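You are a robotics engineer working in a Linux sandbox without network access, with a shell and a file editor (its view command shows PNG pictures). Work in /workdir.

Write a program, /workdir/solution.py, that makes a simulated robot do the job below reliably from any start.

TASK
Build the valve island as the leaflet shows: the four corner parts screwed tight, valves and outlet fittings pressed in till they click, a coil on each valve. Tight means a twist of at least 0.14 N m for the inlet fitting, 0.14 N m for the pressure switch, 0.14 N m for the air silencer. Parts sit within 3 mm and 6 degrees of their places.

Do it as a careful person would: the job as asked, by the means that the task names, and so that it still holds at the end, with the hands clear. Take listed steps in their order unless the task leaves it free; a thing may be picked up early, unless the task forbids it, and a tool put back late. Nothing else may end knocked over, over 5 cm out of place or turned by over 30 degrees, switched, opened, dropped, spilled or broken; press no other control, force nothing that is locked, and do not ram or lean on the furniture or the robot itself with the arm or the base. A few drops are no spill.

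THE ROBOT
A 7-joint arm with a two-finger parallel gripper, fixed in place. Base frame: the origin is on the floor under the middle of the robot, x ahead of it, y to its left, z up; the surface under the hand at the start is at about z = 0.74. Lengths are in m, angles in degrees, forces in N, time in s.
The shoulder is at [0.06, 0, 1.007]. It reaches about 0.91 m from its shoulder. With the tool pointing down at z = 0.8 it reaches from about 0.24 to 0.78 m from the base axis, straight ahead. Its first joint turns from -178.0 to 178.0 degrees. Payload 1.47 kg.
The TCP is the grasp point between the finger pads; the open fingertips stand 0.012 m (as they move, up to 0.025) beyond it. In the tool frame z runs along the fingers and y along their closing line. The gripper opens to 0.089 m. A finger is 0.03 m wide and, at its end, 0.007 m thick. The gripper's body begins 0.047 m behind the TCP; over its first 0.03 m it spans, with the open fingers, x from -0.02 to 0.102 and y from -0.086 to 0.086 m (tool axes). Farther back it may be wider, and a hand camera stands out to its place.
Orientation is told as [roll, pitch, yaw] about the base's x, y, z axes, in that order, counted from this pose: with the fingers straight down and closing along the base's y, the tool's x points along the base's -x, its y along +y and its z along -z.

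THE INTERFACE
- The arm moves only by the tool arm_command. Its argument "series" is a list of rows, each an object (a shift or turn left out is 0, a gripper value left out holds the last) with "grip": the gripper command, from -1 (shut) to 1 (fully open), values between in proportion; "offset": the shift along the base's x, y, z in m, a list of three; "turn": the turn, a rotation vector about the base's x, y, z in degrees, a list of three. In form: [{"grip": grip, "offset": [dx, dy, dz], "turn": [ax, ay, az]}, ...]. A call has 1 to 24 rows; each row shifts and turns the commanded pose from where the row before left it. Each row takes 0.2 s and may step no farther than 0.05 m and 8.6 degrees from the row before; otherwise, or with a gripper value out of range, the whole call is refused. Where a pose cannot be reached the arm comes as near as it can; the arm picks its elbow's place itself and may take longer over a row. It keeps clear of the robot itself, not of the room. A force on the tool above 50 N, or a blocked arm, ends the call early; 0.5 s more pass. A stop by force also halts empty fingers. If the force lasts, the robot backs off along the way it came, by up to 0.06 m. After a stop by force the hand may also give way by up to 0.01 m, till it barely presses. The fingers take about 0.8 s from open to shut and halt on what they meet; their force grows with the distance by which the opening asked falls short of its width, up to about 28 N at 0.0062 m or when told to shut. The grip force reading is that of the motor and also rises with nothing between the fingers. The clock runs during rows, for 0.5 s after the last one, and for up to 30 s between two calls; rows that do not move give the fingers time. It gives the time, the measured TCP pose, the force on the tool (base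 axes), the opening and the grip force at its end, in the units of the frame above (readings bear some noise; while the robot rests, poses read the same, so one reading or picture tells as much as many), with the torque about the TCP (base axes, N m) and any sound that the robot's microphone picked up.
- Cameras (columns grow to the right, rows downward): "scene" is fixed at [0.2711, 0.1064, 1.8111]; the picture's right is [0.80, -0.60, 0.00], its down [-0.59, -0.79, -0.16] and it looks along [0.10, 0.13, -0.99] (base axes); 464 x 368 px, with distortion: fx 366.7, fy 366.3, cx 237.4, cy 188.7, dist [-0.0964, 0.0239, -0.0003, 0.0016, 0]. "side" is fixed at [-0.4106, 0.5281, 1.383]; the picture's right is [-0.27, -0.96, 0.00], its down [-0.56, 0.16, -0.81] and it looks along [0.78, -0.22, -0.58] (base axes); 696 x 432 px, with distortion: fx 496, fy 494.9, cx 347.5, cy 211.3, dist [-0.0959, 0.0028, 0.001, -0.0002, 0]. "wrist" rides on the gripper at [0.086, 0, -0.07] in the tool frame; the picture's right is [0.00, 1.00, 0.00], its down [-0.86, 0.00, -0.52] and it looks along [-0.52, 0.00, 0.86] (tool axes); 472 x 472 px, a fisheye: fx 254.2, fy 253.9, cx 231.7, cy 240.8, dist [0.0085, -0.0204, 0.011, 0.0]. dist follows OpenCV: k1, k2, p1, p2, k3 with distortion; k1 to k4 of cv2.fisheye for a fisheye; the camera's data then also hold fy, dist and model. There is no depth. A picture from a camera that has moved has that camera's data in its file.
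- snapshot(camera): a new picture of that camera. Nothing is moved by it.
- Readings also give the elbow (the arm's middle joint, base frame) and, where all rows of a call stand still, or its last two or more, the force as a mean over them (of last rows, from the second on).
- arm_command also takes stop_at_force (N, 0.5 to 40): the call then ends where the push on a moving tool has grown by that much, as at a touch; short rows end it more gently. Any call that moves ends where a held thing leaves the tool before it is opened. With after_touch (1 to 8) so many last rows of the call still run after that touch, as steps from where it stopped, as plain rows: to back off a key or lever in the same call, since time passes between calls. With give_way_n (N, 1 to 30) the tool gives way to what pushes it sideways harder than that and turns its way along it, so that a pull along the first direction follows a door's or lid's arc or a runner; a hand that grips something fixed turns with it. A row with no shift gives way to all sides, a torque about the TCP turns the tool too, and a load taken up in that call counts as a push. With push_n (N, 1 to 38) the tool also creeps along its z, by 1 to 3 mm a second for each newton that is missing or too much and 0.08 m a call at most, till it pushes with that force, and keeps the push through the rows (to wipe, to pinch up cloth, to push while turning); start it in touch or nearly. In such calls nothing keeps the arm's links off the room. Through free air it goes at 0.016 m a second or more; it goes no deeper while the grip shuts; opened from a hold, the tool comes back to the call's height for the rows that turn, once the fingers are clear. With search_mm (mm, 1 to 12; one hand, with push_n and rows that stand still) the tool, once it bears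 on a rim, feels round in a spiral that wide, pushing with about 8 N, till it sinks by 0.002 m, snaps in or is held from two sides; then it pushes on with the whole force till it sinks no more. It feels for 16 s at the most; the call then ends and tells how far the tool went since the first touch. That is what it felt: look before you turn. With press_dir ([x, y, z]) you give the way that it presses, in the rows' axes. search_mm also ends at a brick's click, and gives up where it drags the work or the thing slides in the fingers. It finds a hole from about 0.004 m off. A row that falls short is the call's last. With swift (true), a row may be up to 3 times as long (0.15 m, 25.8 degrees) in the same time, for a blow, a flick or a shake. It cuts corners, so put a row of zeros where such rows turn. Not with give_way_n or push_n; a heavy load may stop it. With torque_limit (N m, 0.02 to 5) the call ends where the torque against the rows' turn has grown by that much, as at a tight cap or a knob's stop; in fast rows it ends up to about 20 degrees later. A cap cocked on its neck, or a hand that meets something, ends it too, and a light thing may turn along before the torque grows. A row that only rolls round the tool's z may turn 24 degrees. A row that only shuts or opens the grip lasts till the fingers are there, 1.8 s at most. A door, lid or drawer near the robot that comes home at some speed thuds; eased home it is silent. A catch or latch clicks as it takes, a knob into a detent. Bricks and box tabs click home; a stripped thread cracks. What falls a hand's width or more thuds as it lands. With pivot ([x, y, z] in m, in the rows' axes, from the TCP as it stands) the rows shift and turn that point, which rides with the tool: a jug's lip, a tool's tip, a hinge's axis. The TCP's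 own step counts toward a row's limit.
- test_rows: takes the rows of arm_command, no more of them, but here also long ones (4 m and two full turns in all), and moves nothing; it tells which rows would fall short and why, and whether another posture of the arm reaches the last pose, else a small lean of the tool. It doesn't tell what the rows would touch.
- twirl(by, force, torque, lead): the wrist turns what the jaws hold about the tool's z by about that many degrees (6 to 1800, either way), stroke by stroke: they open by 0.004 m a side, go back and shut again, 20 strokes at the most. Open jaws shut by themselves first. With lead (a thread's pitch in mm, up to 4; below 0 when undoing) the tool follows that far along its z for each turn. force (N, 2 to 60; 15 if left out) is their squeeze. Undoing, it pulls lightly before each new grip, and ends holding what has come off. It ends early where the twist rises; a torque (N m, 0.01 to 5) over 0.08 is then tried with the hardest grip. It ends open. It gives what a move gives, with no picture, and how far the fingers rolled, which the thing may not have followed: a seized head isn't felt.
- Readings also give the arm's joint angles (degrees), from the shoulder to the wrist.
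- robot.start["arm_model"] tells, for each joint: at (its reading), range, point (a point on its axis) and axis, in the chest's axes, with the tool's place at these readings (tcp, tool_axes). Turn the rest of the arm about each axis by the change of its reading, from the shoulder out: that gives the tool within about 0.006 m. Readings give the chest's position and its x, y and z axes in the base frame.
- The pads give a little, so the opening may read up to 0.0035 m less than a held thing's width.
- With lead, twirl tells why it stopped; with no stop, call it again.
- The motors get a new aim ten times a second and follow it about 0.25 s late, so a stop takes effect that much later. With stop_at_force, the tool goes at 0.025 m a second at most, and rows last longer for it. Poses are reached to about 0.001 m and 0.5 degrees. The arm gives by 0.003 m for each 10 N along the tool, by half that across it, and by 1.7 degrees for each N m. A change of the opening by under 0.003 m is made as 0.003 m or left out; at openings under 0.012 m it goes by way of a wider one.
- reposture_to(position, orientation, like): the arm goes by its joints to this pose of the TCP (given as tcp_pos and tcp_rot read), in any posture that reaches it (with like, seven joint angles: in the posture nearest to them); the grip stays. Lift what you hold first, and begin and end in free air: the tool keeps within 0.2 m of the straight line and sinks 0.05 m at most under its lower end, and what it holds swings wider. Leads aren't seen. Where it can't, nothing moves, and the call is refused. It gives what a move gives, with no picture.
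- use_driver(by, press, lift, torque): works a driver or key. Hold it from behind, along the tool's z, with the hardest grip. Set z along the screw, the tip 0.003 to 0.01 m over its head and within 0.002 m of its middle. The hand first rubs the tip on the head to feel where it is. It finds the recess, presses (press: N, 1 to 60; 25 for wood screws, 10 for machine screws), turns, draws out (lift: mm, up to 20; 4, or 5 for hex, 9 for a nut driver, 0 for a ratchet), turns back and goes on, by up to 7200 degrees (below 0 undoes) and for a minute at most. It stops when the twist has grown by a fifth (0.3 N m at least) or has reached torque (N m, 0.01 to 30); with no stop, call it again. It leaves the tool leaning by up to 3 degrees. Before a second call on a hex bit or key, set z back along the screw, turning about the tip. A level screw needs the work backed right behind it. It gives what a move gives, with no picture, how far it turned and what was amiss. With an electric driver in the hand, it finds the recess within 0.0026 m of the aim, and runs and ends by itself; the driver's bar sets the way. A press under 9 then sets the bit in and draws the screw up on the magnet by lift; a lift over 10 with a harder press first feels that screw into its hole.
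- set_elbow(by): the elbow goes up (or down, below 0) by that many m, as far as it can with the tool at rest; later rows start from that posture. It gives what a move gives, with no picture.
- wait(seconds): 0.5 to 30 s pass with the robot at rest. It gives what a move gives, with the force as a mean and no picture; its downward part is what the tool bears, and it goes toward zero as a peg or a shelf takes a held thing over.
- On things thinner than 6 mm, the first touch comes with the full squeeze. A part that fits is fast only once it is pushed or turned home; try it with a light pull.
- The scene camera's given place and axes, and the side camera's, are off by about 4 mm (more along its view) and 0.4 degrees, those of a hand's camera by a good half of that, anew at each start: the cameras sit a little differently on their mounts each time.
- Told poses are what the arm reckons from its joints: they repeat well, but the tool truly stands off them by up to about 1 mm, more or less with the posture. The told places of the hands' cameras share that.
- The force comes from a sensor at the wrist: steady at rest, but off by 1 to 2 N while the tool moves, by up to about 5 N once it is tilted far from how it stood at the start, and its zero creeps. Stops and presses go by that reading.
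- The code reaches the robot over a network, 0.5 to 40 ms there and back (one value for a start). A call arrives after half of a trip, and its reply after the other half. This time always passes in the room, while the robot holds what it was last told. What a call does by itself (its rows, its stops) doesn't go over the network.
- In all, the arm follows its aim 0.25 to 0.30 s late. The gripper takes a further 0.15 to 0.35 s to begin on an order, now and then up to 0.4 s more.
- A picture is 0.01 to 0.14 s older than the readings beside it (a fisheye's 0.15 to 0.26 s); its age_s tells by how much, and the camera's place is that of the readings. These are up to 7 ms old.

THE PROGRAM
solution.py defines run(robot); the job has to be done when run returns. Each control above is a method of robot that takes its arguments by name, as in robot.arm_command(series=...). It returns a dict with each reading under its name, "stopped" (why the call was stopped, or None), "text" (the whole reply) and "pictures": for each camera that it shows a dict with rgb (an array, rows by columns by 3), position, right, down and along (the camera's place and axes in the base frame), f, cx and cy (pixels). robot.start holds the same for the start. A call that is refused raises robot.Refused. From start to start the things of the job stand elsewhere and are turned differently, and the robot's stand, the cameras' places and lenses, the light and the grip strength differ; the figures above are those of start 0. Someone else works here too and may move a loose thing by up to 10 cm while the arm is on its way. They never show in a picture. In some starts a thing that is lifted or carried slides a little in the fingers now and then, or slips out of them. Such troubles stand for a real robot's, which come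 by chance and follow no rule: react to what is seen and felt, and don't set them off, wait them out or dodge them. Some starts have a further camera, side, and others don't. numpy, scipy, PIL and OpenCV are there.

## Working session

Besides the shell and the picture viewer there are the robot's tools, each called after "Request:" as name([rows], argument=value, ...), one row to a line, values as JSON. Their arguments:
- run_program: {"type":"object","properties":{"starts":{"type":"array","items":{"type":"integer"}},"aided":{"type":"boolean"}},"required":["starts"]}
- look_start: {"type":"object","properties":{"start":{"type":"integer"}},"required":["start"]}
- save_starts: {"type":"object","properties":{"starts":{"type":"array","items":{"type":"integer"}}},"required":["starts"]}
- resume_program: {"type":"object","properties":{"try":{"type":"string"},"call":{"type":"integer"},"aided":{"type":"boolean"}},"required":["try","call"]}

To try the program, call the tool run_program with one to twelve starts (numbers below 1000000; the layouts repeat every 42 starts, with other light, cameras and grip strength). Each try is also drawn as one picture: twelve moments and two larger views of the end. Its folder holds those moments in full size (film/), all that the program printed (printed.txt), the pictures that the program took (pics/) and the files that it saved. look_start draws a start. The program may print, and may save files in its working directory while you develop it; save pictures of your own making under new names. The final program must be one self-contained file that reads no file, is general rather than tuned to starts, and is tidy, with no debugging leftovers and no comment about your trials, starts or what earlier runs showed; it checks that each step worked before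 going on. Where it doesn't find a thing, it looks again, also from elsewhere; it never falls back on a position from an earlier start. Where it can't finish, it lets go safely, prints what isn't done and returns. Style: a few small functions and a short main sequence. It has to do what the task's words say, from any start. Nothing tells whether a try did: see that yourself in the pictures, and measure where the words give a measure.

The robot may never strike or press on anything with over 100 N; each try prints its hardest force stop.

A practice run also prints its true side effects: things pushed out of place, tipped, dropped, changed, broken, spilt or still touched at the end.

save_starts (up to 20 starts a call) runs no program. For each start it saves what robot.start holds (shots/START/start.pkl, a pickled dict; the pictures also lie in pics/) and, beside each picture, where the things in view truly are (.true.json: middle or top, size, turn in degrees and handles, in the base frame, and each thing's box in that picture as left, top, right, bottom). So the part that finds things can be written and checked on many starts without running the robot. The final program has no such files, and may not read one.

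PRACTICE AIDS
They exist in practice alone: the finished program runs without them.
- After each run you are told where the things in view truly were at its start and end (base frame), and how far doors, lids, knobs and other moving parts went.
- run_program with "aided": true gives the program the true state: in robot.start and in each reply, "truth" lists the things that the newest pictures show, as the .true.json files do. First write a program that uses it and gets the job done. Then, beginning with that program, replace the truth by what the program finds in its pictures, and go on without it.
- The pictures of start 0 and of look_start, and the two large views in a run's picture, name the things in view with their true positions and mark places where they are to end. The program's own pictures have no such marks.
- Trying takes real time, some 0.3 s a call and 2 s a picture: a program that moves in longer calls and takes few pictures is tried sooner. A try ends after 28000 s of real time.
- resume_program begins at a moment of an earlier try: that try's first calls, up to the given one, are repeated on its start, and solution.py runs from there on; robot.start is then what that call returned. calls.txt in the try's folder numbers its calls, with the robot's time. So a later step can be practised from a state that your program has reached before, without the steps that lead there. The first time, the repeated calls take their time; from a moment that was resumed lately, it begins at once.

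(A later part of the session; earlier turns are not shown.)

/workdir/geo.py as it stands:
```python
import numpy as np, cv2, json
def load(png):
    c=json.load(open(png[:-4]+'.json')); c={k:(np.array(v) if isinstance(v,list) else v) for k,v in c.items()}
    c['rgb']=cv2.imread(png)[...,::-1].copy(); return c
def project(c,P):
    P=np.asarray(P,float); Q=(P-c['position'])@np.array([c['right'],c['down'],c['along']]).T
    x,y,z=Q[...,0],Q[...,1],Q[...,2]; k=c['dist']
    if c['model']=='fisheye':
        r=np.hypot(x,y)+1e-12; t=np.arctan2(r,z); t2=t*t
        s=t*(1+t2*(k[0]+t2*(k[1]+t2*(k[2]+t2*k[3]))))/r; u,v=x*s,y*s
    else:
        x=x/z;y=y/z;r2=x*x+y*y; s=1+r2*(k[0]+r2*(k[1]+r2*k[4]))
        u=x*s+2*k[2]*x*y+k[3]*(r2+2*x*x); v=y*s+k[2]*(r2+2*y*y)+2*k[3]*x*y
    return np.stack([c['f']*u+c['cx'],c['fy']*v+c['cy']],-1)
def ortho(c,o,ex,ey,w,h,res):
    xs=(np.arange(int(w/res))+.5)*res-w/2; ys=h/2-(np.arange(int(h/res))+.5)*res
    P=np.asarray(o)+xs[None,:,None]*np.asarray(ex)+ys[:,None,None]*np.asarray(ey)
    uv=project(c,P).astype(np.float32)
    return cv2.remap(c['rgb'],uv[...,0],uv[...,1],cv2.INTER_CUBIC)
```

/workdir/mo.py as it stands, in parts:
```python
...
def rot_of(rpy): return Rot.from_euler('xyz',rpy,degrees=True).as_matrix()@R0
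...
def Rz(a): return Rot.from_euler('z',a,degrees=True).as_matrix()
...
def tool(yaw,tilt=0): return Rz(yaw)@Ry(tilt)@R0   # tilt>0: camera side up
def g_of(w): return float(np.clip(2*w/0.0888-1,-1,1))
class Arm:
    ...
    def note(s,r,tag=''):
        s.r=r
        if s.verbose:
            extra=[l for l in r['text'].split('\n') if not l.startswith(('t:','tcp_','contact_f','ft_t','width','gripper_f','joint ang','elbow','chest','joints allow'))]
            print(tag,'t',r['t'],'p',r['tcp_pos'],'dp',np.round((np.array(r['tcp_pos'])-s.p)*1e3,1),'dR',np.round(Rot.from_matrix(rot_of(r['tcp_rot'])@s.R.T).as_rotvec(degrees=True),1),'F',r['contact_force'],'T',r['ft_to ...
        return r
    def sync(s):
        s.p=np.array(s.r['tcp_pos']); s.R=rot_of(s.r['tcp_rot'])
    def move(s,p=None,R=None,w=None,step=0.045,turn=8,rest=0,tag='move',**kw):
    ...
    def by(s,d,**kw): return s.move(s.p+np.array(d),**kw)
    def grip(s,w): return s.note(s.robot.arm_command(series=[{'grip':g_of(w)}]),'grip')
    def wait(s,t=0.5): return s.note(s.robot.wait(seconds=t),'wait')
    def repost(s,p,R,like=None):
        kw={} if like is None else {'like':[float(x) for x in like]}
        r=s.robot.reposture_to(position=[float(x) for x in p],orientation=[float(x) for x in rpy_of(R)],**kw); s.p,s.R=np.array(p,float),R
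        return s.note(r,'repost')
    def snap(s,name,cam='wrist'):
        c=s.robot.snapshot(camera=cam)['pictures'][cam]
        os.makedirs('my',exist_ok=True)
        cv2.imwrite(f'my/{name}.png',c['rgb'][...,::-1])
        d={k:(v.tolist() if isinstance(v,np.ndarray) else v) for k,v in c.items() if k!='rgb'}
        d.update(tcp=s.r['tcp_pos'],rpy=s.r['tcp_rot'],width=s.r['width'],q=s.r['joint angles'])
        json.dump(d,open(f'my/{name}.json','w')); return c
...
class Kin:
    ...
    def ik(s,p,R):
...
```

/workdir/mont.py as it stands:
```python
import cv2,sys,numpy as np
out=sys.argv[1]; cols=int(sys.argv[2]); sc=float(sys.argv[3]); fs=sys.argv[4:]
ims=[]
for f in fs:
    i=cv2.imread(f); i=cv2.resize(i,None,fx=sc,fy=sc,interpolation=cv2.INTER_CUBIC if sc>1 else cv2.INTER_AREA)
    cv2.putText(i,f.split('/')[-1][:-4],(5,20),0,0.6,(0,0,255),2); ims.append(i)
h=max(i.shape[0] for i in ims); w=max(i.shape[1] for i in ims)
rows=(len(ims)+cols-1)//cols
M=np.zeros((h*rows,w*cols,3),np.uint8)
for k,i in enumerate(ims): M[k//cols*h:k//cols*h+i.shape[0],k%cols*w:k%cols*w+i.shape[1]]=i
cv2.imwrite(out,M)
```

View /workdir/v/a.png

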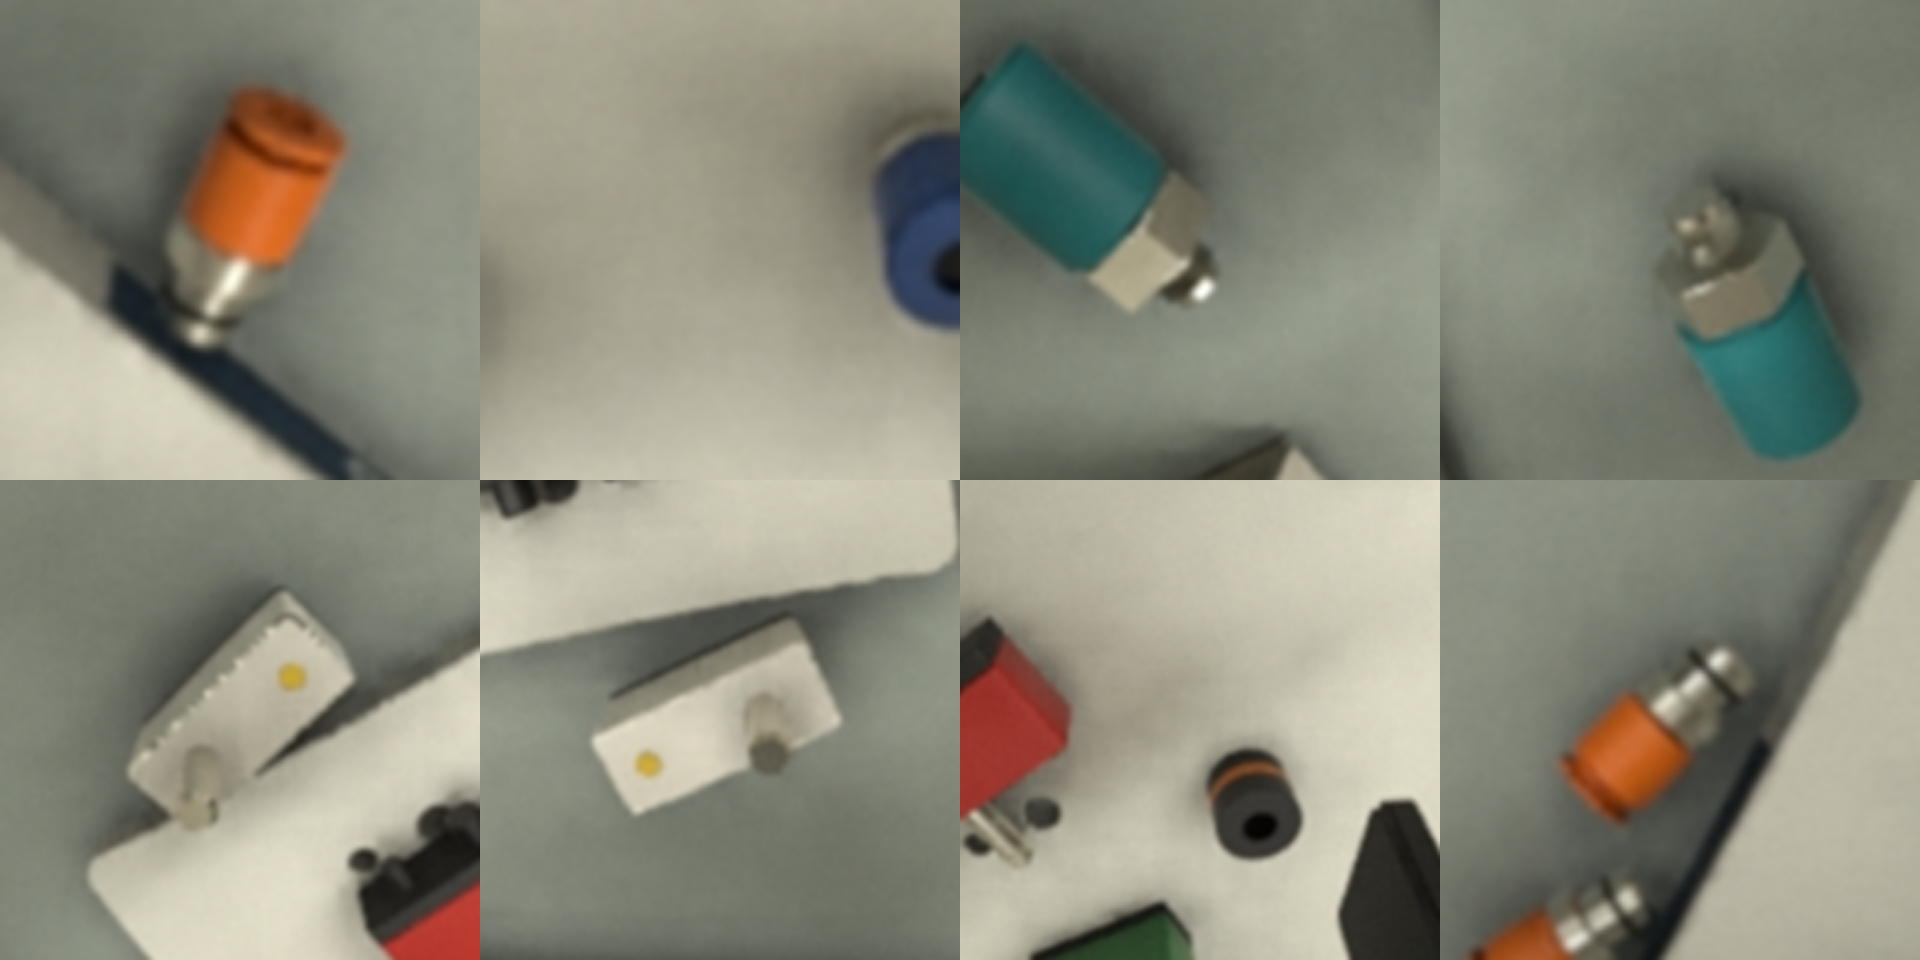

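```bash
cd /workdir; cat >> mo.py <<'E'
def azim(p): return np.degrees(np.arctan2(p[1],p[0]-.06))
def yawtilt(R):
    y=R[:,1]; yaw=np.degrees(np.arctan2(-y[0],y[1])); z=Rz(-yaw)@R[:,2]
    return yaw,np.degrees(np.arctan2(-z[0],-z[2]))
def unwrap(yaw,p): return azim(p)+(yaw-azim(p))%360
def path(s,poses,w=None,rest=2,tag='path'):
    rows=[]
    for p,R in poses:
        d=p-s.p; v=Rot.from_matrix(R@s.R.T).as_rotvec(degrees=True)
        n=int(max(np.ceil(np.linalg.norm(d)/.049),np.ceil(np.linalg.norm(v)/8.5),0))
        if n==0 : continue
        row={'offset':[float(x) for x in d/n],'turn':[float(x) for x in v/n]}
        if w is not None: row['grip']=g_of(w)
        rows+=[row]*n; s.p,s.R=p,R
    rows+=[{}]*rest
    while rows:
        r=s.robot.arm_command(series=rows[:24]); rows=rows[24:]
        s.note(r,tag)
        if r['stopped'] or 'out of reach' in r['text']: raise RuntimeError(r['text'])
def travel(s,p,yaw,tilt=0,w=None,safe=.9):
    p=np.array(p,float); y0,t0=yawtilt(s.R); y0=unwrap(y0,s.p); y1=unwrap(yaw,p)
    a=np.array([*s.p[:2],max(s.p[2],safe)]); b=np.array([*p[:2],max(p[2],safe)])
    poses=[(a,s.R),(a,tool(y0))]
    pol=lambda p:np.array([azim(p),np.hypot(p[0]-.06,p[1]),p[2]])
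    A,B=pol(a),pol(b); n=int(max(abs(y1-y0)/8.2,(abs(np.radians(A[0]-B[0]))*max(A[1],B[1])+np.abs(A-B)[1:].sum())/.048))+1
    for k in range(1,n+1):
        az,r,z=A+(B-A)*k/n
        poses.append((np.array([.06+r*np.cos(np.radians(az)),r*np.sin(np.radians(az)),z]),tool(y0+(y1-y0)*k/n)))
    poses+=[(b,tool(yaw,tilt)),(p,tool(yaw,tilt))]
    path(s,poses,w,tag='travel')
Arm.travel=travel
def above(s,P,h,yaw,name,w=None):
    s.travel(np.array(P)+[0,0,h]-tool(yaw)@[.086,0,-.07],yaw,w=w,safe=.86); return s.snap(name)
Arm.above=above
E
cat > solution.py <<'E'
import sys; sys.path.insert(0,'/workdir')
from mo import *
def run(robot):
    A=Arm(robot); A.verbose=False
    uv=lambda u,v,z: Rz(-45)@np.array([u,v,z])
    side=robot.start['pictures']['side']
    A.above(uv(.28,.715,.75),.125,200,'sw')
    A.above(uv(.40,.74,.75),.13,200,'sil')
    A.above([.554,0,.747],.125,90,'fit')
    def present(name):
        p0,(y0,_)=A.p.copy(),yawtilt(A.R)
        A.move([p0[0],p0[1],0.88],rest=2); A.snap(name+'_wrist')
        show=side['position']+side['along']*0.26+side['down']*0.02
        A.travel(show,344,safe=1.0)
        A.move(show,tool(-16,35.5)@Rz(60),rest=3); A.snap(name+'_diag','side')
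        A.move(show,tool(-16,35.5),rest=3); A.snap(name+'_front','side')
        A.travel(p0+[0,0,.02],y0,safe=1.0); A.move(p0,stop_at_force=5); A.grip(0.06); A.move([p0[0],p0[1],0.9])
    for name,p,yaw,w in (('inlet',uv(.24,.617,0.80),135,.045),('sil',uv(.42,.617,0.81),135,.045),('blue',uv(.24,.457,0.794),135,.045),('valve',uv(-.18,.602,0.808),225,.045),('coil',np.array([.225,.526,.797]),135,.045)):
        A.travel(p+[0,0,0.03],yaw,w=w);  A.snap(name+'_pre'); A.move(p,stop_at_force=5,rest=0); A.grip(0); A.wait(); print(name,A.r['width'],A.r['gripper_force'])
        present(name)
E
```

```text
(no output)
```

Request:
run_program(starts=[0])

```text
start 0: the program crashed; ended at 31 s after 16 calls; force stops 0; side effects: vi inlet is still touched; picture: runs/006_start0/film.png
truly, at the start (base frame, m): valve manifold middle [0.379, 0.348, 0.753], turned -148.0 degrees; solenoid coil middle [0.071, 0.52, 0.767], turned 82.0 degrees; solenoid coil middle [0.225, 0.526, 0.767], turned -1.0 degrees; solenoid coil middle [0.128, 0.465, 0.767], turned 120.0 degrees; solenoid coil middle [0.183, 0.433, 0.767], turned -171.0 degrees; air valve middle [0.171, 0.68, 0.781], turned -45.0 degrees; outlet fitting middle [0.493, 0.153, 0.761], turned -45.0 degrees; outlet fitting middle [0.554, 0.0, 0.747], turned 67.0 degrees; air valve middle [0.337, 0.501, 0.774], turned -34.0 degrees; outlet fitting middle [0.535, 0.111, 0.761], turned -45.0 degrees; outlet fitting middle [0.532, 0.27, 0.747], turned 45.0 degrees; air valve middle [0.214, 0.638, 0.781], turned -45.0 degrees; outlet fitting middle [0.578, 0.068, 0.761], turned -45.0 degrees; outlet fitting middle [0.468, 0.087, 0.747], turned 115.0 degrees; air valve middle [0.299, 0.553, 0.781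], turned -45.0 degrees; outlet fitting middle [0.62, 0.026, 0.761], turned -45.0 degrees
truly, at the end (base frame, m): valve manifold middle [0.379, 0.348, 0.753], turned -148.0 degrees; solenoid coil middle [0.071, 0.52, 0.767], turned 82.0 degrees; solenoid coil middle [0.225, 0.526, 0.767], turned -1.0 degrees; solenoid coil middle [0.128, 0.465, 0.767], turned 120.0 degrees; solenoid coil middle [0.183, 0.433, 0.767], turned -171.0 degrees; air valve middle [0.171, 0.68, 0.781], turned -45.0 degrees; outlet fitting middle [0.493, 0.153, 0.761], turned -45.0 degrees; outlet fitting middle [0.554, 0.0, 0.747], turned 67.0 degrees; air valve middle [0.337, 0.501, 0.774], turned -34.0 degrees; outlet fitting middle [0.535, 0.111, 0.761], turned -45.0 degrees; outlet fitting middle [0.532, 0.27, 0.747], turned 45.0 degrees; air valve middle [0.214, 0.638, 0.781], turned -45.0 degrees; outlet fitting middle [0.578, 0.068, 0.761], turned -45.0 degrees; outlet fitting middle [0.468, 0.087, 0.747], turned 115.0 degrees; air valve middle [0.299, 0.553, 0.781], turned -45.0 degrees; outlet fitting middle [0.62, 0.026, 0.761], turned -45.0 degrees
inlet 0.0208 28.1
Traceback (most recent call last):
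  File "solution.py", line 20, in run
    present(name)
    ~~~~~~~^^^^^^
  File "solution.py", line 14, in present
    A.travel(show,344,safe=1.0)
    ~~~~~~~~^^^^^^^^^^^^^^^^^^^
  File "/workdir/mo.py", line 131, in travel
    path(s,poses,w,tag='travel')
    ~~~~^^^^^^^^^^^^^^^^^^^^^^^^
  File "/workdir/mo.py", line 120, in path
    if r['stopped'] or 'out of reach' in r['text']: raise RuntimeError(r['text'])
                                                    ^^^^^^^^^^^^^^^^^^^^^^^^^^^^^
RuntimeError: t: 30.6
tcp_pos: [-0.17, 0.5011, 1.2024]
tcp_rot: [-0.1, 0.3, -28.9]
contact_force: [-0.1, 0.0, -0.5]
ft_torque: [0.02, -0.03, 0.01]
width: 0.0208
gripper_force: 27.6
joint angles: [112.3, 35.0, 7.2, 26.5, -4.4, 118.4, -35.1]
elbow: [-0.0259, 0.193, 1.217]
out of reach, approached as far as the arm can: row 5 (row 5: the arm would meet the robot's body; short by 0.023 m and 5.0 degrees)
joints allow a turn about the tool's z of: [0.0, -140.0]
chest position: [0.0, -0.0, 1.007]
chest axes: [[1.0, 0.0, 0.0], [0.0, 1.0, 0.0], [0.0, 0.0, 1.0]]
```

```bash
cd /workdir; sed -i "s/side\['along'\]\*0.26+side\['down'\]\*0.02/side['along']*0.28+side['down']*0.08/" solution.py
```

```text
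(no output)
```

Request:
run_program(starts=[0])

```text
start 0: the program crashed; ended at 59 s after 33 calls; force stops 0; side effects: vi silencer1 is still touched; picture: runs/007_start0/film.png
truly, at the start (base frame, m): valve manifold middle [0.379, 0.348, 0.753], turned -148.0 degrees; solenoid coil middle [0.071, 0.52, 0.767], turned 82.0 degrees; solenoid coil middle [0.225, 0.526, 0.767], turned -1.0 degrees; solenoid coil middle [0.128, 0.465, 0.767], turned 120.0 degrees; solenoid coil middle [0.183, 0.433, 0.767], turned -171.0 degrees; air valve middle [0.171, 0.68, 0.781], turned -45.0 degrees; outlet fitting middle [0.493, 0.153, 0.761], turned -45.0 degrees; outlet fitting middle [0.554, 0.0, 0.747], turned 67.0 degrees; air valve middle [0.337, 0.501, 0.774], turned -34.0 degrees; outlet fitting middle [0.535, 0.111, 0.761], turned -45.0 degrees; outlet fitting middle [0.532, 0.27, 0.747], turned 45.0 degrees; air valve middle [0.214, 0.638, 0.781], turned -45.0 degrees; outlet fitting middle [0.578, 0.068, 0.761], turned -45.0 degrees; outlet fitting middle [0.468, 0.087, 0.747], turned 115.0 degrees; air valve middle [0.299, 0.553, 0.781], turned -45.0 degrees; outlet fitting middle [0.62, 0.026, 0.761], turned -45.0 degrees
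truly, at the end (base frame, m): valve manifold middle [0.379, 0.348, 0.753], turned -148.0 degrees; solenoid coil middle [0.071, 0.52, 0.767], turned 82.0 degrees; solenoid coil middle [0.225, 0.526, 0.767], turned -1.0 degrees; solenoid coil middle [0.128, 0.465, 0.767], turned 120.0 degrees; solenoid coil middle [0.183, 0.433, 0.767], turned -171.0 degrees; air valve middle [0.171, 0.68, 0.781], turned -45.0 degrees; outlet fitting middle [0.493, 0.153, 0.761], turned -45.0 degrees; outlet fitting middle [0.554, 0.0, 0.747], turned 67.0 degrees; air valve middle [0.337, 0.501, 0.774], turned -34.0 degrees; outlet fitting middle [0.535, 0.111, 0.761], turned -45.0 degrees; outlet fitting middle [0.532, 0.27, 0.747], turned 45.0 degrees; air valve middle [0.214, 0.638, 0.781], turned -45.0 degrees; outlet fitting middle [0.578, 0.068, 0.761], turned -45.0 degrees; outlet fitting middle [0.468, 0.087, 0.747], turned 115.0 degrees; air valve middle [0.299, 0.553, 0.781], turned -45.0 degrees; outlet fitting middle [0.62, 0.026, 0.761], turned -45.0 degrees
inlet 0.0208 28.1
sil 0.0213 27.4
Traceback (most recent call last):
  File "solution.py", line 20, in run
    present(name)
    ~~~~~~~^^^^^^
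  File "solution.py", line 14, in present
    A.travel(show,344,safe=1.0)
    ~~~~~~~~^^^^^^^^^^^^^^^^^^^
  File "/workdir/mo.py", line 131, in travel
    path(s,poses,w,tag='travel')
    ~~~~^^^^^^^^^^^^^^^^^^^^^^^^
  File "/workdir/mo.py", line 120, in path
    if r['stopped'] or 'out of reach' in r['text']: raise RuntimeError(r['text'])
                                                    ^^^^^^^^^^^^^^^^^^^^^^^^^^^^^
RuntimeError: t: 59.3
tcp_pos: [0.7315, 0.139, 0.982]
tcp_rot: [-0.1, 0.0, 134.9]
contact_force: [0.0, 0.0, -0.3]
ft_torque: [0.01, -0.02, 0.0]
width: 0.0213
gripper_force: 28.5
joint angles: [14.7, 61.3, -16.3, 20.9, 14.5, 98.5, 54.0]
elbow: [0.3359, 0.0571, 1.1039]
out of reach, approached as far as the arm can: row 3 (row 3: the arm is stretched; short by 0.018 m and 0.0 degrees)
joints allow a turn about the tool's z of: [120.0, -230.0]
chest position: [0.0, -0.0, 1.007]
chest axes: [[1.0, 0.0, 0.0], [0.0, 1.0, 0.0], [0.0, 0.0, 1.0]]
```

```bash
cd /workdir; sed -i "s/,safe=1.0)/,safe=.9)/g; s/('inlet',uv(.24,.617,0.80),135,.045),//; /A.above/d" solution.py
```

```text
(no output)
```

Request:
run_program(starts=[0])

```text
start 0: the program ran to its end; ended at 146 s after 72 calls; force stops 0; side effects: none; picture: runs/008_start0/film.png
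truly, at the start (base frame, m): valve manifold middle [0.379, 0.348, 0.753], turned -148.0 degrees; solenoid coil middle [0.071, 0.52, 0.767], turned 82.0 degrees; solenoid coil middle [0.225, 0.526, 0.767], turned -1.0 degrees; solenoid coil middle [0.128, 0.465, 0.767], turned 120.0 degrees; solenoid coil middle [0.183, 0.433, 0.767], turned -171.0 degrees; air valve middle [0.171, 0.68, 0.781], turned -45.0 degrees; outlet fitting middle [0.493, 0.153, 0.761], turned -45.0 degrees; outlet fitting middle [0.554, 0.0, 0.747], turned 67.0 degrees; air valve middle [0.337, 0.501, 0.774], turned -34.0 degrees; outlet fitting middle [0.535, 0.111, 0.761], turned -45.0 degrees; outlet fitting middle [0.532, 0.27, 0.747], turned 45.0 degrees; air valve middle [0.214, 0.638, 0.781], turned -45.0 degrees; outlet fitting middle [0.578, 0.068, 0.761], turned -45.0 degrees; outlet fitting middle [0.468, 0.087, 0.747], turned 115.0 degrees; air valve middle [0.299, 0.553, 0.781], turned -45.0 degrees; outlet fitting middle [0.62, 0.026, 0.761], turned -45.0 degrees
truly, at the end (base frame, m): valve manifold middle [0.379, 0.348, 0.753], turned -148.0 degrees; solenoid coil middle [0.071, 0.52, 0.767], turned 82.0 degrees; solenoid coil middle [0.225, 0.526, 0.767], turned 0.0 degrees; solenoid coil middle [0.128, 0.464, 0.767], turned 120.0 degrees; solenoid coil middle [0.183, 0.433, 0.767], turned -171.0 degrees; air valve middle [0.171, 0.68, 0.781], turned -45.0 degrees; outlet fitting middle [0.493, 0.152, 0.761], turned -45.0 degrees; outlet fitting middle [0.554, 0.0, 0.747], turned 67.0 degrees; air valve middle [0.337, 0.501, 0.774], turned -34.0 degrees; outlet fitting middle [0.535, 0.111, 0.761], turned -45.0 degrees; outlet fitting middle [0.532, 0.27, 0.747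], turned 45.0 degrees; air valve middle [0.214, 0.638, 0.781], turned -45.0 degrees; outlet fitting middle [0.578, 0.068, 0.761], turned -45.0 degrees; outlet fitting middle [0.468, 0.087, 0.747], turned 115.0 degrees; air valve middle [0.299, 0.553, 0.781], turned -45.0 degrees; outlet fitting middle [0.62, 0.026, 0.761], turned -45.0 degrees
sil 0.0213 28.1
blue 0.014 27.9
valve 0.0219 27.7
coil 0.0219 28.0
```

```bash
cd /workdir; python3 - <<'E'
from geo import *
from mo import *
ims=[]
def grid(i,sc):
    n=i.shape[0]; i=i.copy()
    for k in range(-9,10):
        p=int(n/2+k*.005*sc); L=14 if k%2==0 else 7
        if k==0: L=30
        cv2.line(i,(p,0),(p,L),(255,0,0),1); cv2.line(i,(0,p),(L,p),(255,0,0),1)
    return i
sc=6000
for f,n in (('007','inlet_front'),('008','sil_front'),('008','blue_front'),('008','coil_front'),('008','valve_front'),('008','valve_diag')):
    c=load(f'runs/{f}_start0/my/{n}.png'); R=rot_of(c['rpy'])
    ex=R[:,1] if 'front' in n else R[:,0]
    if np.dot(ex,c['right'])<0: ex=-ex
    ims.append(grid(ortho(c,c['tcp']+R[:,2]*.03,ex,-R[:,2],480.1/sc,480.1/sc,1/sc),sc))
uv=lambda u,v,z: Rz(-45)@np.array([u,v,z])
for n,P in (('sw',uv(.28,.715,.751)),('fit',[.554,0,.747])):
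    c=load(f'runs/007_start0/my/{n}.png'); a=Rz(67+90) if n=='fit' else Rz(-45)
    ims.append(grid(ortho(c,P,a[:,0],a[:,1],480.1/sc,480.1/sc,1/sc),sc))
cv2.imwrite('v/a.png',np.vstack([np.hstack(ims[:4]),np.hstack(ims[4:])])[...,::-1])
E
python3 mont.py v/b.png 4 1 runs/007_start0/my/{sil,inlet_wrist}.png runs/008_start0/my/*_wrist.png runs/008_start0/my/{valve,blue}_pre.png
```

```text
(no output)
```

View /workdir/v/a.png

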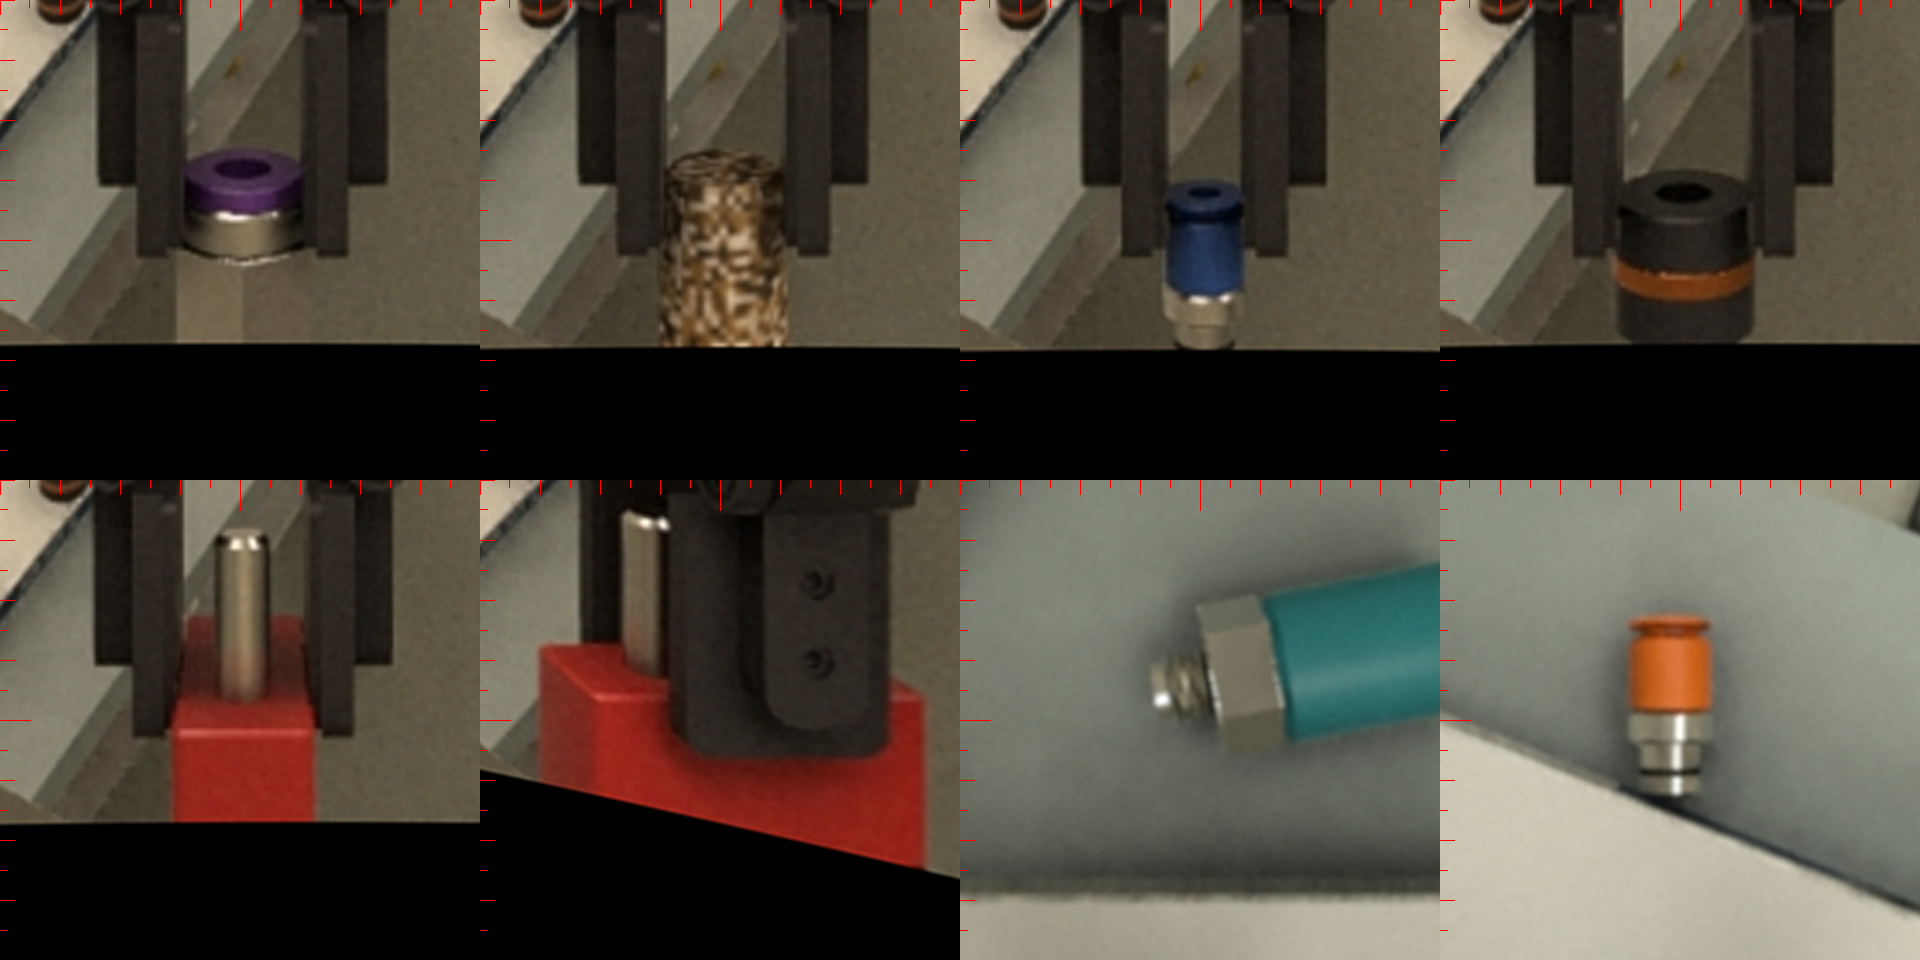

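View /workdir/v/b.png

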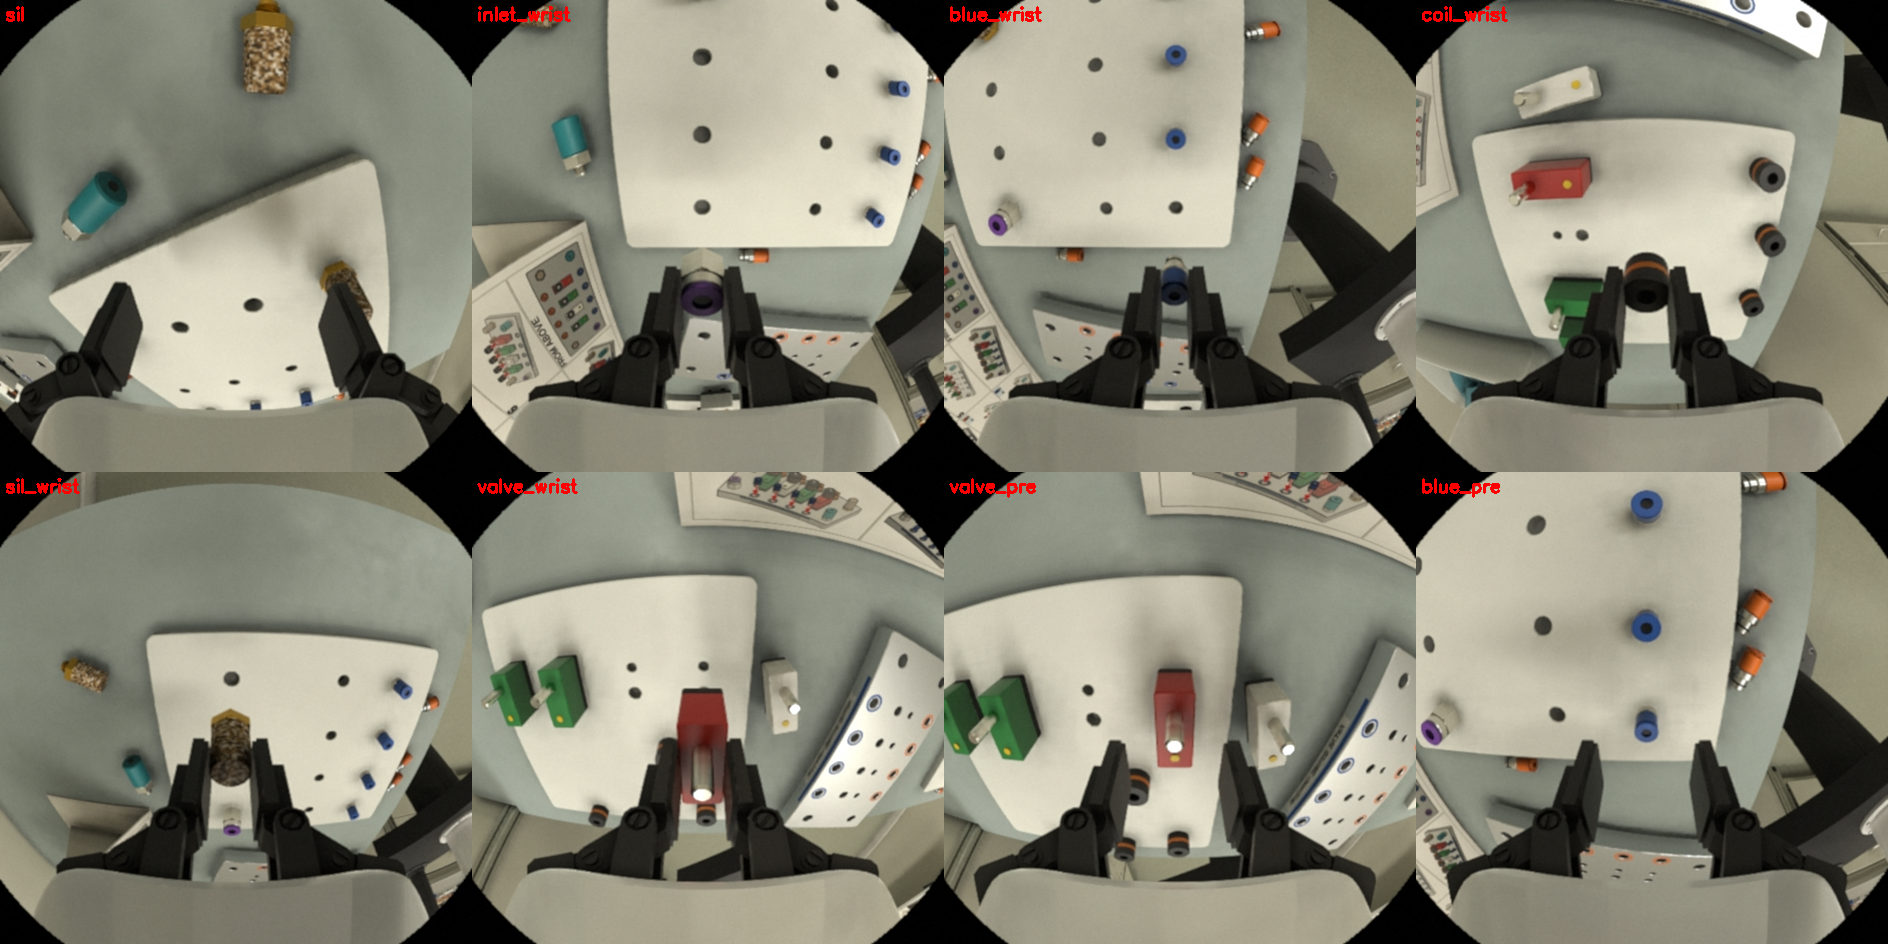

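```bash
cd /workdir; cat > solution.py <<'E'
import sys; sys.path.insert(0,'/workdir')
from mo import *
def run(robot):
    A=Arm(robot); A.verbose=False; t0=time.time()
    T=robot.start['truth']; M=[t for t in T if t['name']=='valve manifold'][0]
    os.makedirs('my',exist_ok=True); json.dump(T,open('my/truth.txt','w'))
    az=azim(M['centre'])
    q=Kin(robot.start).ik(A.p,tool(azim(A.p)+90))
    A.repost(A.p,tool(azim(A.p)+90),q)
    for k,d in enumerate((-50,-25,0,25,50)):
        a=np.radians(az+d+(8 if d else 8)); A.travel([.06+.5*np.cos(a),.5*np.sin(a),1.02],az+d+98,safe=1.0); A.snap(f'o{k}')
    L=[t for t in T if t['tilt']>10 and t['name']!='outlet fitting'][:2]+[t for t in T if t['tilt']>10 and t['name']=='outlet fitting'][:1]
    for k,t in enumerate(L):
        for j,dy in enumerate((110,250)):
            y=azim(t['centre'])+dy; P=np.array([*t['centre'][:2],.75])
            try: A.above(P+tool(y)@[.04,0,0],.18,y,f'c{k}_{j}')
            except RuntimeError as e: print(e)
    print(time.strftime('%X',time.localtime(t0)),time.time()-t0)
E
```

```text
(no output)
```

Request:
run_program(starts=[1,3,5,7], aided=true)

```text
start 1: the program ran to its end; ended at 45 s after 24 calls; force stops 0; side effects: none; picture: runs/009_start1/film.png
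truly, at the start (base frame, m): valve manifold middle [0.436, 0.002, 0.753], turned 29.0 degrees; solenoid coil middle [0.432, 0.362, 0.767], turned 62.0 degrees; solenoid coil middle [0.431, 0.269, 0.767], turned 132.0 degrees; solenoid coil middle [0.355, 0.253, 0.767], turned -21.0 degrees; solenoid coil middle [0.325, 0.412, 0.767], turned 6.0 degrees; air valve middle [0.507, 0.41, 0.781], turned -88.0 degrees; outlet fitting middle [0.355, -0.206, 0.761], turned -89.0 degrees; outlet fitting middle [0.415, -0.205, 0.761], turned -89.0 degrees; air valve middle [0.512, 0.29, 0.781], turned -88.0 degrees; outlet fitting middle [0.355, -0.266, 0.761], turned -89.0 degrees; outlet fitting middle [0.415, -0.265, 0.761], turned -89.0 degrees; air valve middle [0.384, 0.154, 0.774], turned -15.0 degrees; outlet fitting middle [0.291, -0.333, 0.747], turned 175.0 degrees; outlet fitting middle [0.416, -0.325, 0.761], turned -89.0 degrees; air valve middle [0.421, 0.132, 0.751], turned 57.0 degrees; outlet fitting middle [0.298, -0.386, 0.747], turned -82.0 degrees
truly, at the end (base frame, m): valve manifold middle [0.436, 0.002, 0.753], turned 29.0 degrees; solenoid coil middle [0.432, 0.362, 0.767], turned 62.0 degrees; solenoid coil middle [0.431, 0.269, 0.767], turned 132.0 degrees; solenoid coil middle [0.355, 0.253, 0.767], turned -21.0 degrees; solenoid coil middle [0.325, 0.412, 0.767], turned 6.0 degrees; air valve middle [0.507, 0.41, 0.781], turned -88.0 degrees; outlet fitting middle [0.355, -0.206, 0.761], turned -89.0 degrees; outlet fitting middle [0.415, -0.205, 0.761], turned -89.0 degrees; air valve middle [0.512, 0.29, 0.781], turned -88.0 degrees; outlet fitting middle [0.355, -0.266, 0.761], turned -89.0 degrees; outlet fitting middle [0.415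, -0.265, 0.761], turned -89.0 degrees; air valve middle [0.384, 0.154, 0.774], turned -15.0 degrees; outlet fitting middle [0.291, -0.333, 0.747], turned 175.0 degrees; outlet fitting middle [0.416, -0.325, 0.761], turned -89.0 degrees; air valve middle [0.421, 0.132, 0.751], turned 57.0 degrees; outlet fitting middle [0.298, -0.386, 0.747], turned -82.0 degrees
09:24:39 31.43909740447998

start 3: the program ran to its end; ended at 34 s after 20 calls; force stops 0; side effects: none; picture: runs/009_start3/film.png
truly, at the start (base frame, m): valve manifold middle [0.43, 0.057, 0.753], turned -15.0 degrees; solenoid coil middle [0.278, 0.389, 0.751], turned 98.0 degrees; solenoid coil middle [0.362, 0.215, 0.751], turned -45.0 degrees; solenoid coil middle [0.429, 0.326, 0.767], turned -139.0 degrees; solenoid coil middle [0.369, 0.42, 0.767], turned -164.0 degrees; air valve middle [0.502, 0.46, 0.781], turned -90.0 degrees; outlet fitting middle [0.357, -0.14, 0.761], turned -90.0 degrees; outlet fitting middle [0.417, -0.14, 0.761], turned -90.0 degrees; air valve middle [0.502, 0.34, 0.781], turned -90.0 degrees; outlet fitting middle [0.357, -0.2, 0.761], turned -90.0 degrees; outlet fitting middle [0.293, -0.199, 0.747], turned -42.0 degrees; air valve middle [0.502, 0.4, 0.781], turned -90.0 degrees; outlet fitting middle [0.357, -0.26, 0.761], turned -90.0 degrees; outlet fitting middle [0.417, -0.26, 0.761], turned -90.0 degrees; air valve middle [0.485, 0.225, 0.774], turned 88.0 degrees; outlet fitting middle [0.357, -0.32, 0.761], turned -90.0 degrees
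truly, at the end (base frame, m): valve manifold middle [0.43, 0.057, 0.753], turned -15.0 degrees; solenoid coil middle [0.278, 0.389, 0.751], turned 98.0 degrees; solenoid coil middle [0.362, 0.215, 0.751], turned -45.0 degrees; solenoid coil middle [0.429, 0.326, 0.767], turned -139.0 degrees; solenoid coil middle [0.369, 0.42, 0.767], turned -164.0 degrees; air valve middle [0.502, 0.46, 0.781], turned -90.0 degrees; outlet fitting middle [0.357, -0.14, 0.761], turned -90.0 degrees; outlet fitting middle [0.417, -0.14, 0.761], turned -90.0 degrees; air valve middle [0.502, 0.34, 0.781], turned -90.0 degrees; outlet fitting middle [0.357, -0.2, 0.761], turned -90.0 degrees; outlet fitting middle [0.293, -0.199, 0.747], turned -42.0 degrees; air valve middle [0.502, 0.4, 0.781], turned -90.0 degrees; outlet fitting middle [0.357, -0.26, 0.761], turned -90.0 degrees; outlet fitting middle [0.417, -0.26, 0.761], turned -90.0 degrees; air valve middle [0.485, 0.225, 0.774], turned 88.0 degrees; outlet fitting middle [0.357, -0.32, 0.761], turned -90.0 degrees
09:24:38 25.267027854919434

start 5: the program ran to its end; ended at 47 s after 24 calls; force stops 0; side effects: none; picture: runs/009_start5/film.png
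truly, at the start (base frame, m): valve manifold middle [0.41, 0.375, 0.753], turned -46.0 degrees; solenoid coil middle [0.11, 0.429, 0.767], turned -89.0 degrees; solenoid coil middle [-0.004, 0.485, 0.751], turned 133.0 degrees; solenoid coil middle [0.12, 0.518, 0.767], turned 148.0 degrees; solenoid coil middle [0.207, 0.347, 0.751], turned 134.0 degrees; air valve middle [0.136, 0.645, 0.781], turned -45.0 degrees; outlet fitting middle [0.408, 0.064, 0.747], turned -172.0 degrees; outlet fitting middle [0.497, 0.155, 0.761], turned -44.0 degrees; air valve middle [0.221, 0.56, 0.781], turned -45.0 degrees; outlet fitting middle [0.505, 0.246, 0.747], turned 64.0 degrees; outlet fitting middle [0.54, 0.113, 0.761], turned -44.0 degrees; air valve middle [0.178, 0.602, 0.781], turned -45.0 degrees; outlet fitting middle [0.541, 0.028, 0.761], turned -44.0 degrees; outlet fitting middle [0.583, 0.071, 0.761], turned -44.0 degrees; air valve middle [0.263, 0.518, 0.781], turned -45.0 degrees; outlet fitting middle [0.519, -0.043, 0.747], turned -84.0 degrees
truly, at the end (base frame, m): valve manifold middle [0.41, 0.375, 0.753], turned -46.0 degrees; solenoid coil middle [0.11, 0.429, 0.767], turned -89.0 degrees; solenoid coil middle [-0.004, 0.485, 0.751], turned 133.0 degrees; solenoid coil middle [0.12, 0.518, 0.767], turned 148.0 degrees; solenoid coil middle [0.207, 0.347, 0.751], turned 134.0 degrees; air valve middle [0.136, 0.645, 0.781], turned -45.0 degrees; outlet fitting middle [0.408, 0.064, 0.747], turned -172.0 degrees; outlet fitting middle [0.497, 0.155, 0.761], turned -44.0 degrees; air valve middle [0.221, 0.56, 0.781], turned -45.0 degrees; outlet fitting middle [0.505, 0.246, 0.747], turned 64.0 degrees; outlet fitting middle [0.54, 0.113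, 0.761], turned -44.0 degrees; air valve middle [0.178, 0.602, 0.781], turned -45.0 degrees; outlet fitting middle [0.541, 0.028, 0.761], turned -44.0 degrees; outlet fitting middle [0.583, 0.071, 0.761], turned -44.0 degrees; air valve middle [0.263, 0.518, 0.781], turned -45.0 degrees; outlet fitting middle [0.519, -0.043, 0.747], turned -84.0 degrees
09:24:36 34.32300901412964

start 7: the program ran to its end; ended at 49 s after 24 calls; force stops 0; side effects: none; picture: runs/009_start7/film.png
truly, at the start (base frame, m): valve manifold middle [0.372, 0.444, 0.753], turned 36.0 degrees; solenoid coil middle [0.07, 0.631, 0.767], turned 24.0 degrees; solenoid coil middle [0.371, 0.661, 0.751], turned 107.0 degrees; solenoid coil middle [0.109, 0.492, 0.751], turned 26.0 degrees; solenoid coil middle [0.198, 0.609, 0.767], turned 170.0 degrees; air valve middle [0.136, 0.786, 0.781], turned -45.0 degrees; outlet fitting middle [0.458, 0.259, 0.761], turned -45.0 degrees; outlet fitting middle [0.5, 0.302, 0.761], turned -45.0 degrees; air valve middle [0.289, 0.584, 0.751], turned 55.0 degrees; outlet fitting middle [0.5, 0.217, 0.761], turned -45.0 degrees; outlet fitting middle [0.542, 0.259, 0.761], turned -45.0 degrees; air valve middle [0.178, 0.744, 0.781], turned -45.0 degrees; outlet fitting middle [0.542, 0.175, 0.761], turned -45.0 degrees; outlet fitting middle [0.539, 0.083, 0.747], turned -57.0 degrees; air valve middle [0.183, 0.476, 0.753], turned -66.0 degrees; outlet fitting middle [0.496, 0.126, 0.747], turned 4.0 degrees
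truly, at the end (base frame, m): valve manifold middle [0.372, 0.444, 0.753], turned 36.0 degrees; solenoid coil middle [0.07, 0.631, 0.767], turned 24.0 degrees; solenoid coil middle [0.371, 0.661, 0.751], turned 107.0 degrees; solenoid coil middle [0.109, 0.492, 0.751], turned 26.0 degrees; solenoid coil middle [0.198, 0.609, 0.767], turned 170.0 degrees; air valve middle [0.136, 0.786, 0.781], turned -45.0 degrees; outlet fitting middle [0.458, 0.259, 0.761], turned -45.0 degrees; outlet fitting middle [0.5, 0.302, 0.761], turned -45.0 degrees; air valve middle [0.289, 0.584, 0.751], turned 55.0 degrees; outlet fitting middle [0.5, 0.217, 0.761], turned -45.0 degrees; outlet fitting middle [0.542, 0.259, 0.761], turned -45.0 degrees; air valve middle [0.178, 0.744, 0.781], turned -45.0 degrees; outlet fitting middle [0.542, 0.175, 0.761], turned -45.0 degrees; outlet fitting middle [0.539, 0.083, 0.747], turned -57.0 degrees; air valve middle [0.183, 0.476, 0.753], turned -66.0 degrees; outlet fitting middle [0.496, 0.126, 0.747], turned 4.0 degrees
09:24:39 33.48873686790466
```

```bash
cd /workdir; cat > solution.py <<'E'
import sys; sys.path.insert(0,'/workdir')
from mo import *
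def run(robot):
    A=Arm(robot); A.verbose=False
    uv=lambda u,v,z: Rz(-45)@np.array([u,v,z])
    M=lambda x,y,z: Rz(-147.9)@np.array([x,y,z])+[.3789,.3478,0]
    def log(tag,tgt=None):
        r=A.r; extra=[l for l in r['text'].split('\n') if not l.startswith(('t:','tcp_','contact_f','ft_t','width','gripper_f','joint ang','elbow','chest','joints allow','mean force','stops so','stopped in'))]
        print(tag,'t',r['t'],'z',r['tcp_pos'][2],'' if tgt is None else np.round(rot_of(r['tcp_rot']).T@(np.array(r['tcp_pos'])-tgt)*1e3,1)[:2],'F',r['contact_force'],'T',r['ft_torque'][2],'w',r['width'],'STOP' if r['stopped'] else '',extra,flush=True)
    def pick(p,yaw):
        A.travel(p+[0,0,0.02],yaw,w=.04); A.move(p,stop_at_force=5); A.grip(0); log('picked',p); A.by([0,0,.03])
    def probe(p,yaw,offs,depth):
        for o in offs:
            t=p+tool(yaw)@[o[0]*1e-3,o[1]*1e-3,0]
            A.move(t+[0,0,.003],rest=2); log(f'above {o}',p)
            A.by([0,0,-depth],stop_at_force=4,step=.001); log('   down',p); A.move(t+[0,0,.004])
    def press(p,F):
        for f in F:
            A.by([0,0,-.015],stop_at_force=f,step=.001); log(f'press {f}',p)
            if 'click' in A.r['text']: break
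    offs=[(0,0),(.8,0),(1.6,0),(2.4,0),(-.8,0),(-1.6,0),(0,1),(0,2),(0,-1),(0,-2)]
    yaw=122
    pick(uv(.24,.457,0.788),135); p=M(.021,-.052,.788+.011+.009)
    A.travel(p+[0,0,.01],yaw); A.snap('blue_over'); probe(p,yaw,offs,.009)
    A.move(p,rest=2); press(p,(4,5,5,5,5,5)); A.wait(); log('rest',p); A.grip(.03); A.by([0,0,.03],rest=2); A.snap('blue_done')
    # silencer
    pick(uv(.42,.617,0.80),135); p=M(.113,.04,.80+.011+.009); yaw=212
    A.travel(p+[0,0,.01],yaw); A.snap('sil_over'); probe(p,yaw,offs,.014)
    A.move(p,rest=2); press(p,(4,)); A.snap('sil_in')
    for k in range(3):
        A.r=robot.twirl(by=720,force=20,torque=0.2,lead=1.0); A.sync(); log('twirl',p)
        if 'rise' in A.r['text'] or A.r['stopped']: break
    A.grip(.04); A.by([0,0,.04],rest=2); A.snap('sil_done')
    # valve
    pick(uv(-.18,.602,0.800),225); p=M(.063,0,.8+.011+.009); yaw=302
    A.travel(p+[0,0,.01],yaw); A.snap('valve_over'); probe(p,yaw,offs,.009)
    A.move(p,rest=2); press(p,(4,5,5,5,5,5,5)); A.wait(); log('rest',p); A.grip(.04); A.by([0,0,.05],rest=2); A.snap('valve_done')
    pick(np.array([.225,.526,.788]),135); p=M(.063,.012,.788+.011+.06); yaw=122
    A.travel(p+[0,0,.01],yaw); A.snap('coil_over'); probe(p,yaw,offs,.009)
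    A.move(p,rest=2); A.by([0,0,-.03],stop_at_force=4,step=.002); log('down',p); press(p,(5,5,5)); A.wait(); log('rest',p); A.grip(.04); A.by([0,0,.04],rest=2); A.snap('coil_done')
    # stand on the flat
    for name,s,d in (('blue',uv(.30,.457,0.788),uv(.33,.57,.8)),('inlet',uv(.24,.617,0.80),uv(.27,.57,.812))):
        pick(s,135); A.travel(d,135); A.by([0,0,-.01],stop_at_force=2,step=.001); log(name); A.grip(.04); A.by([0,0,.05],rest=2); A.wait(3); log(name); A.snap(name+'_flat')
E
```

```text
(no output)
```

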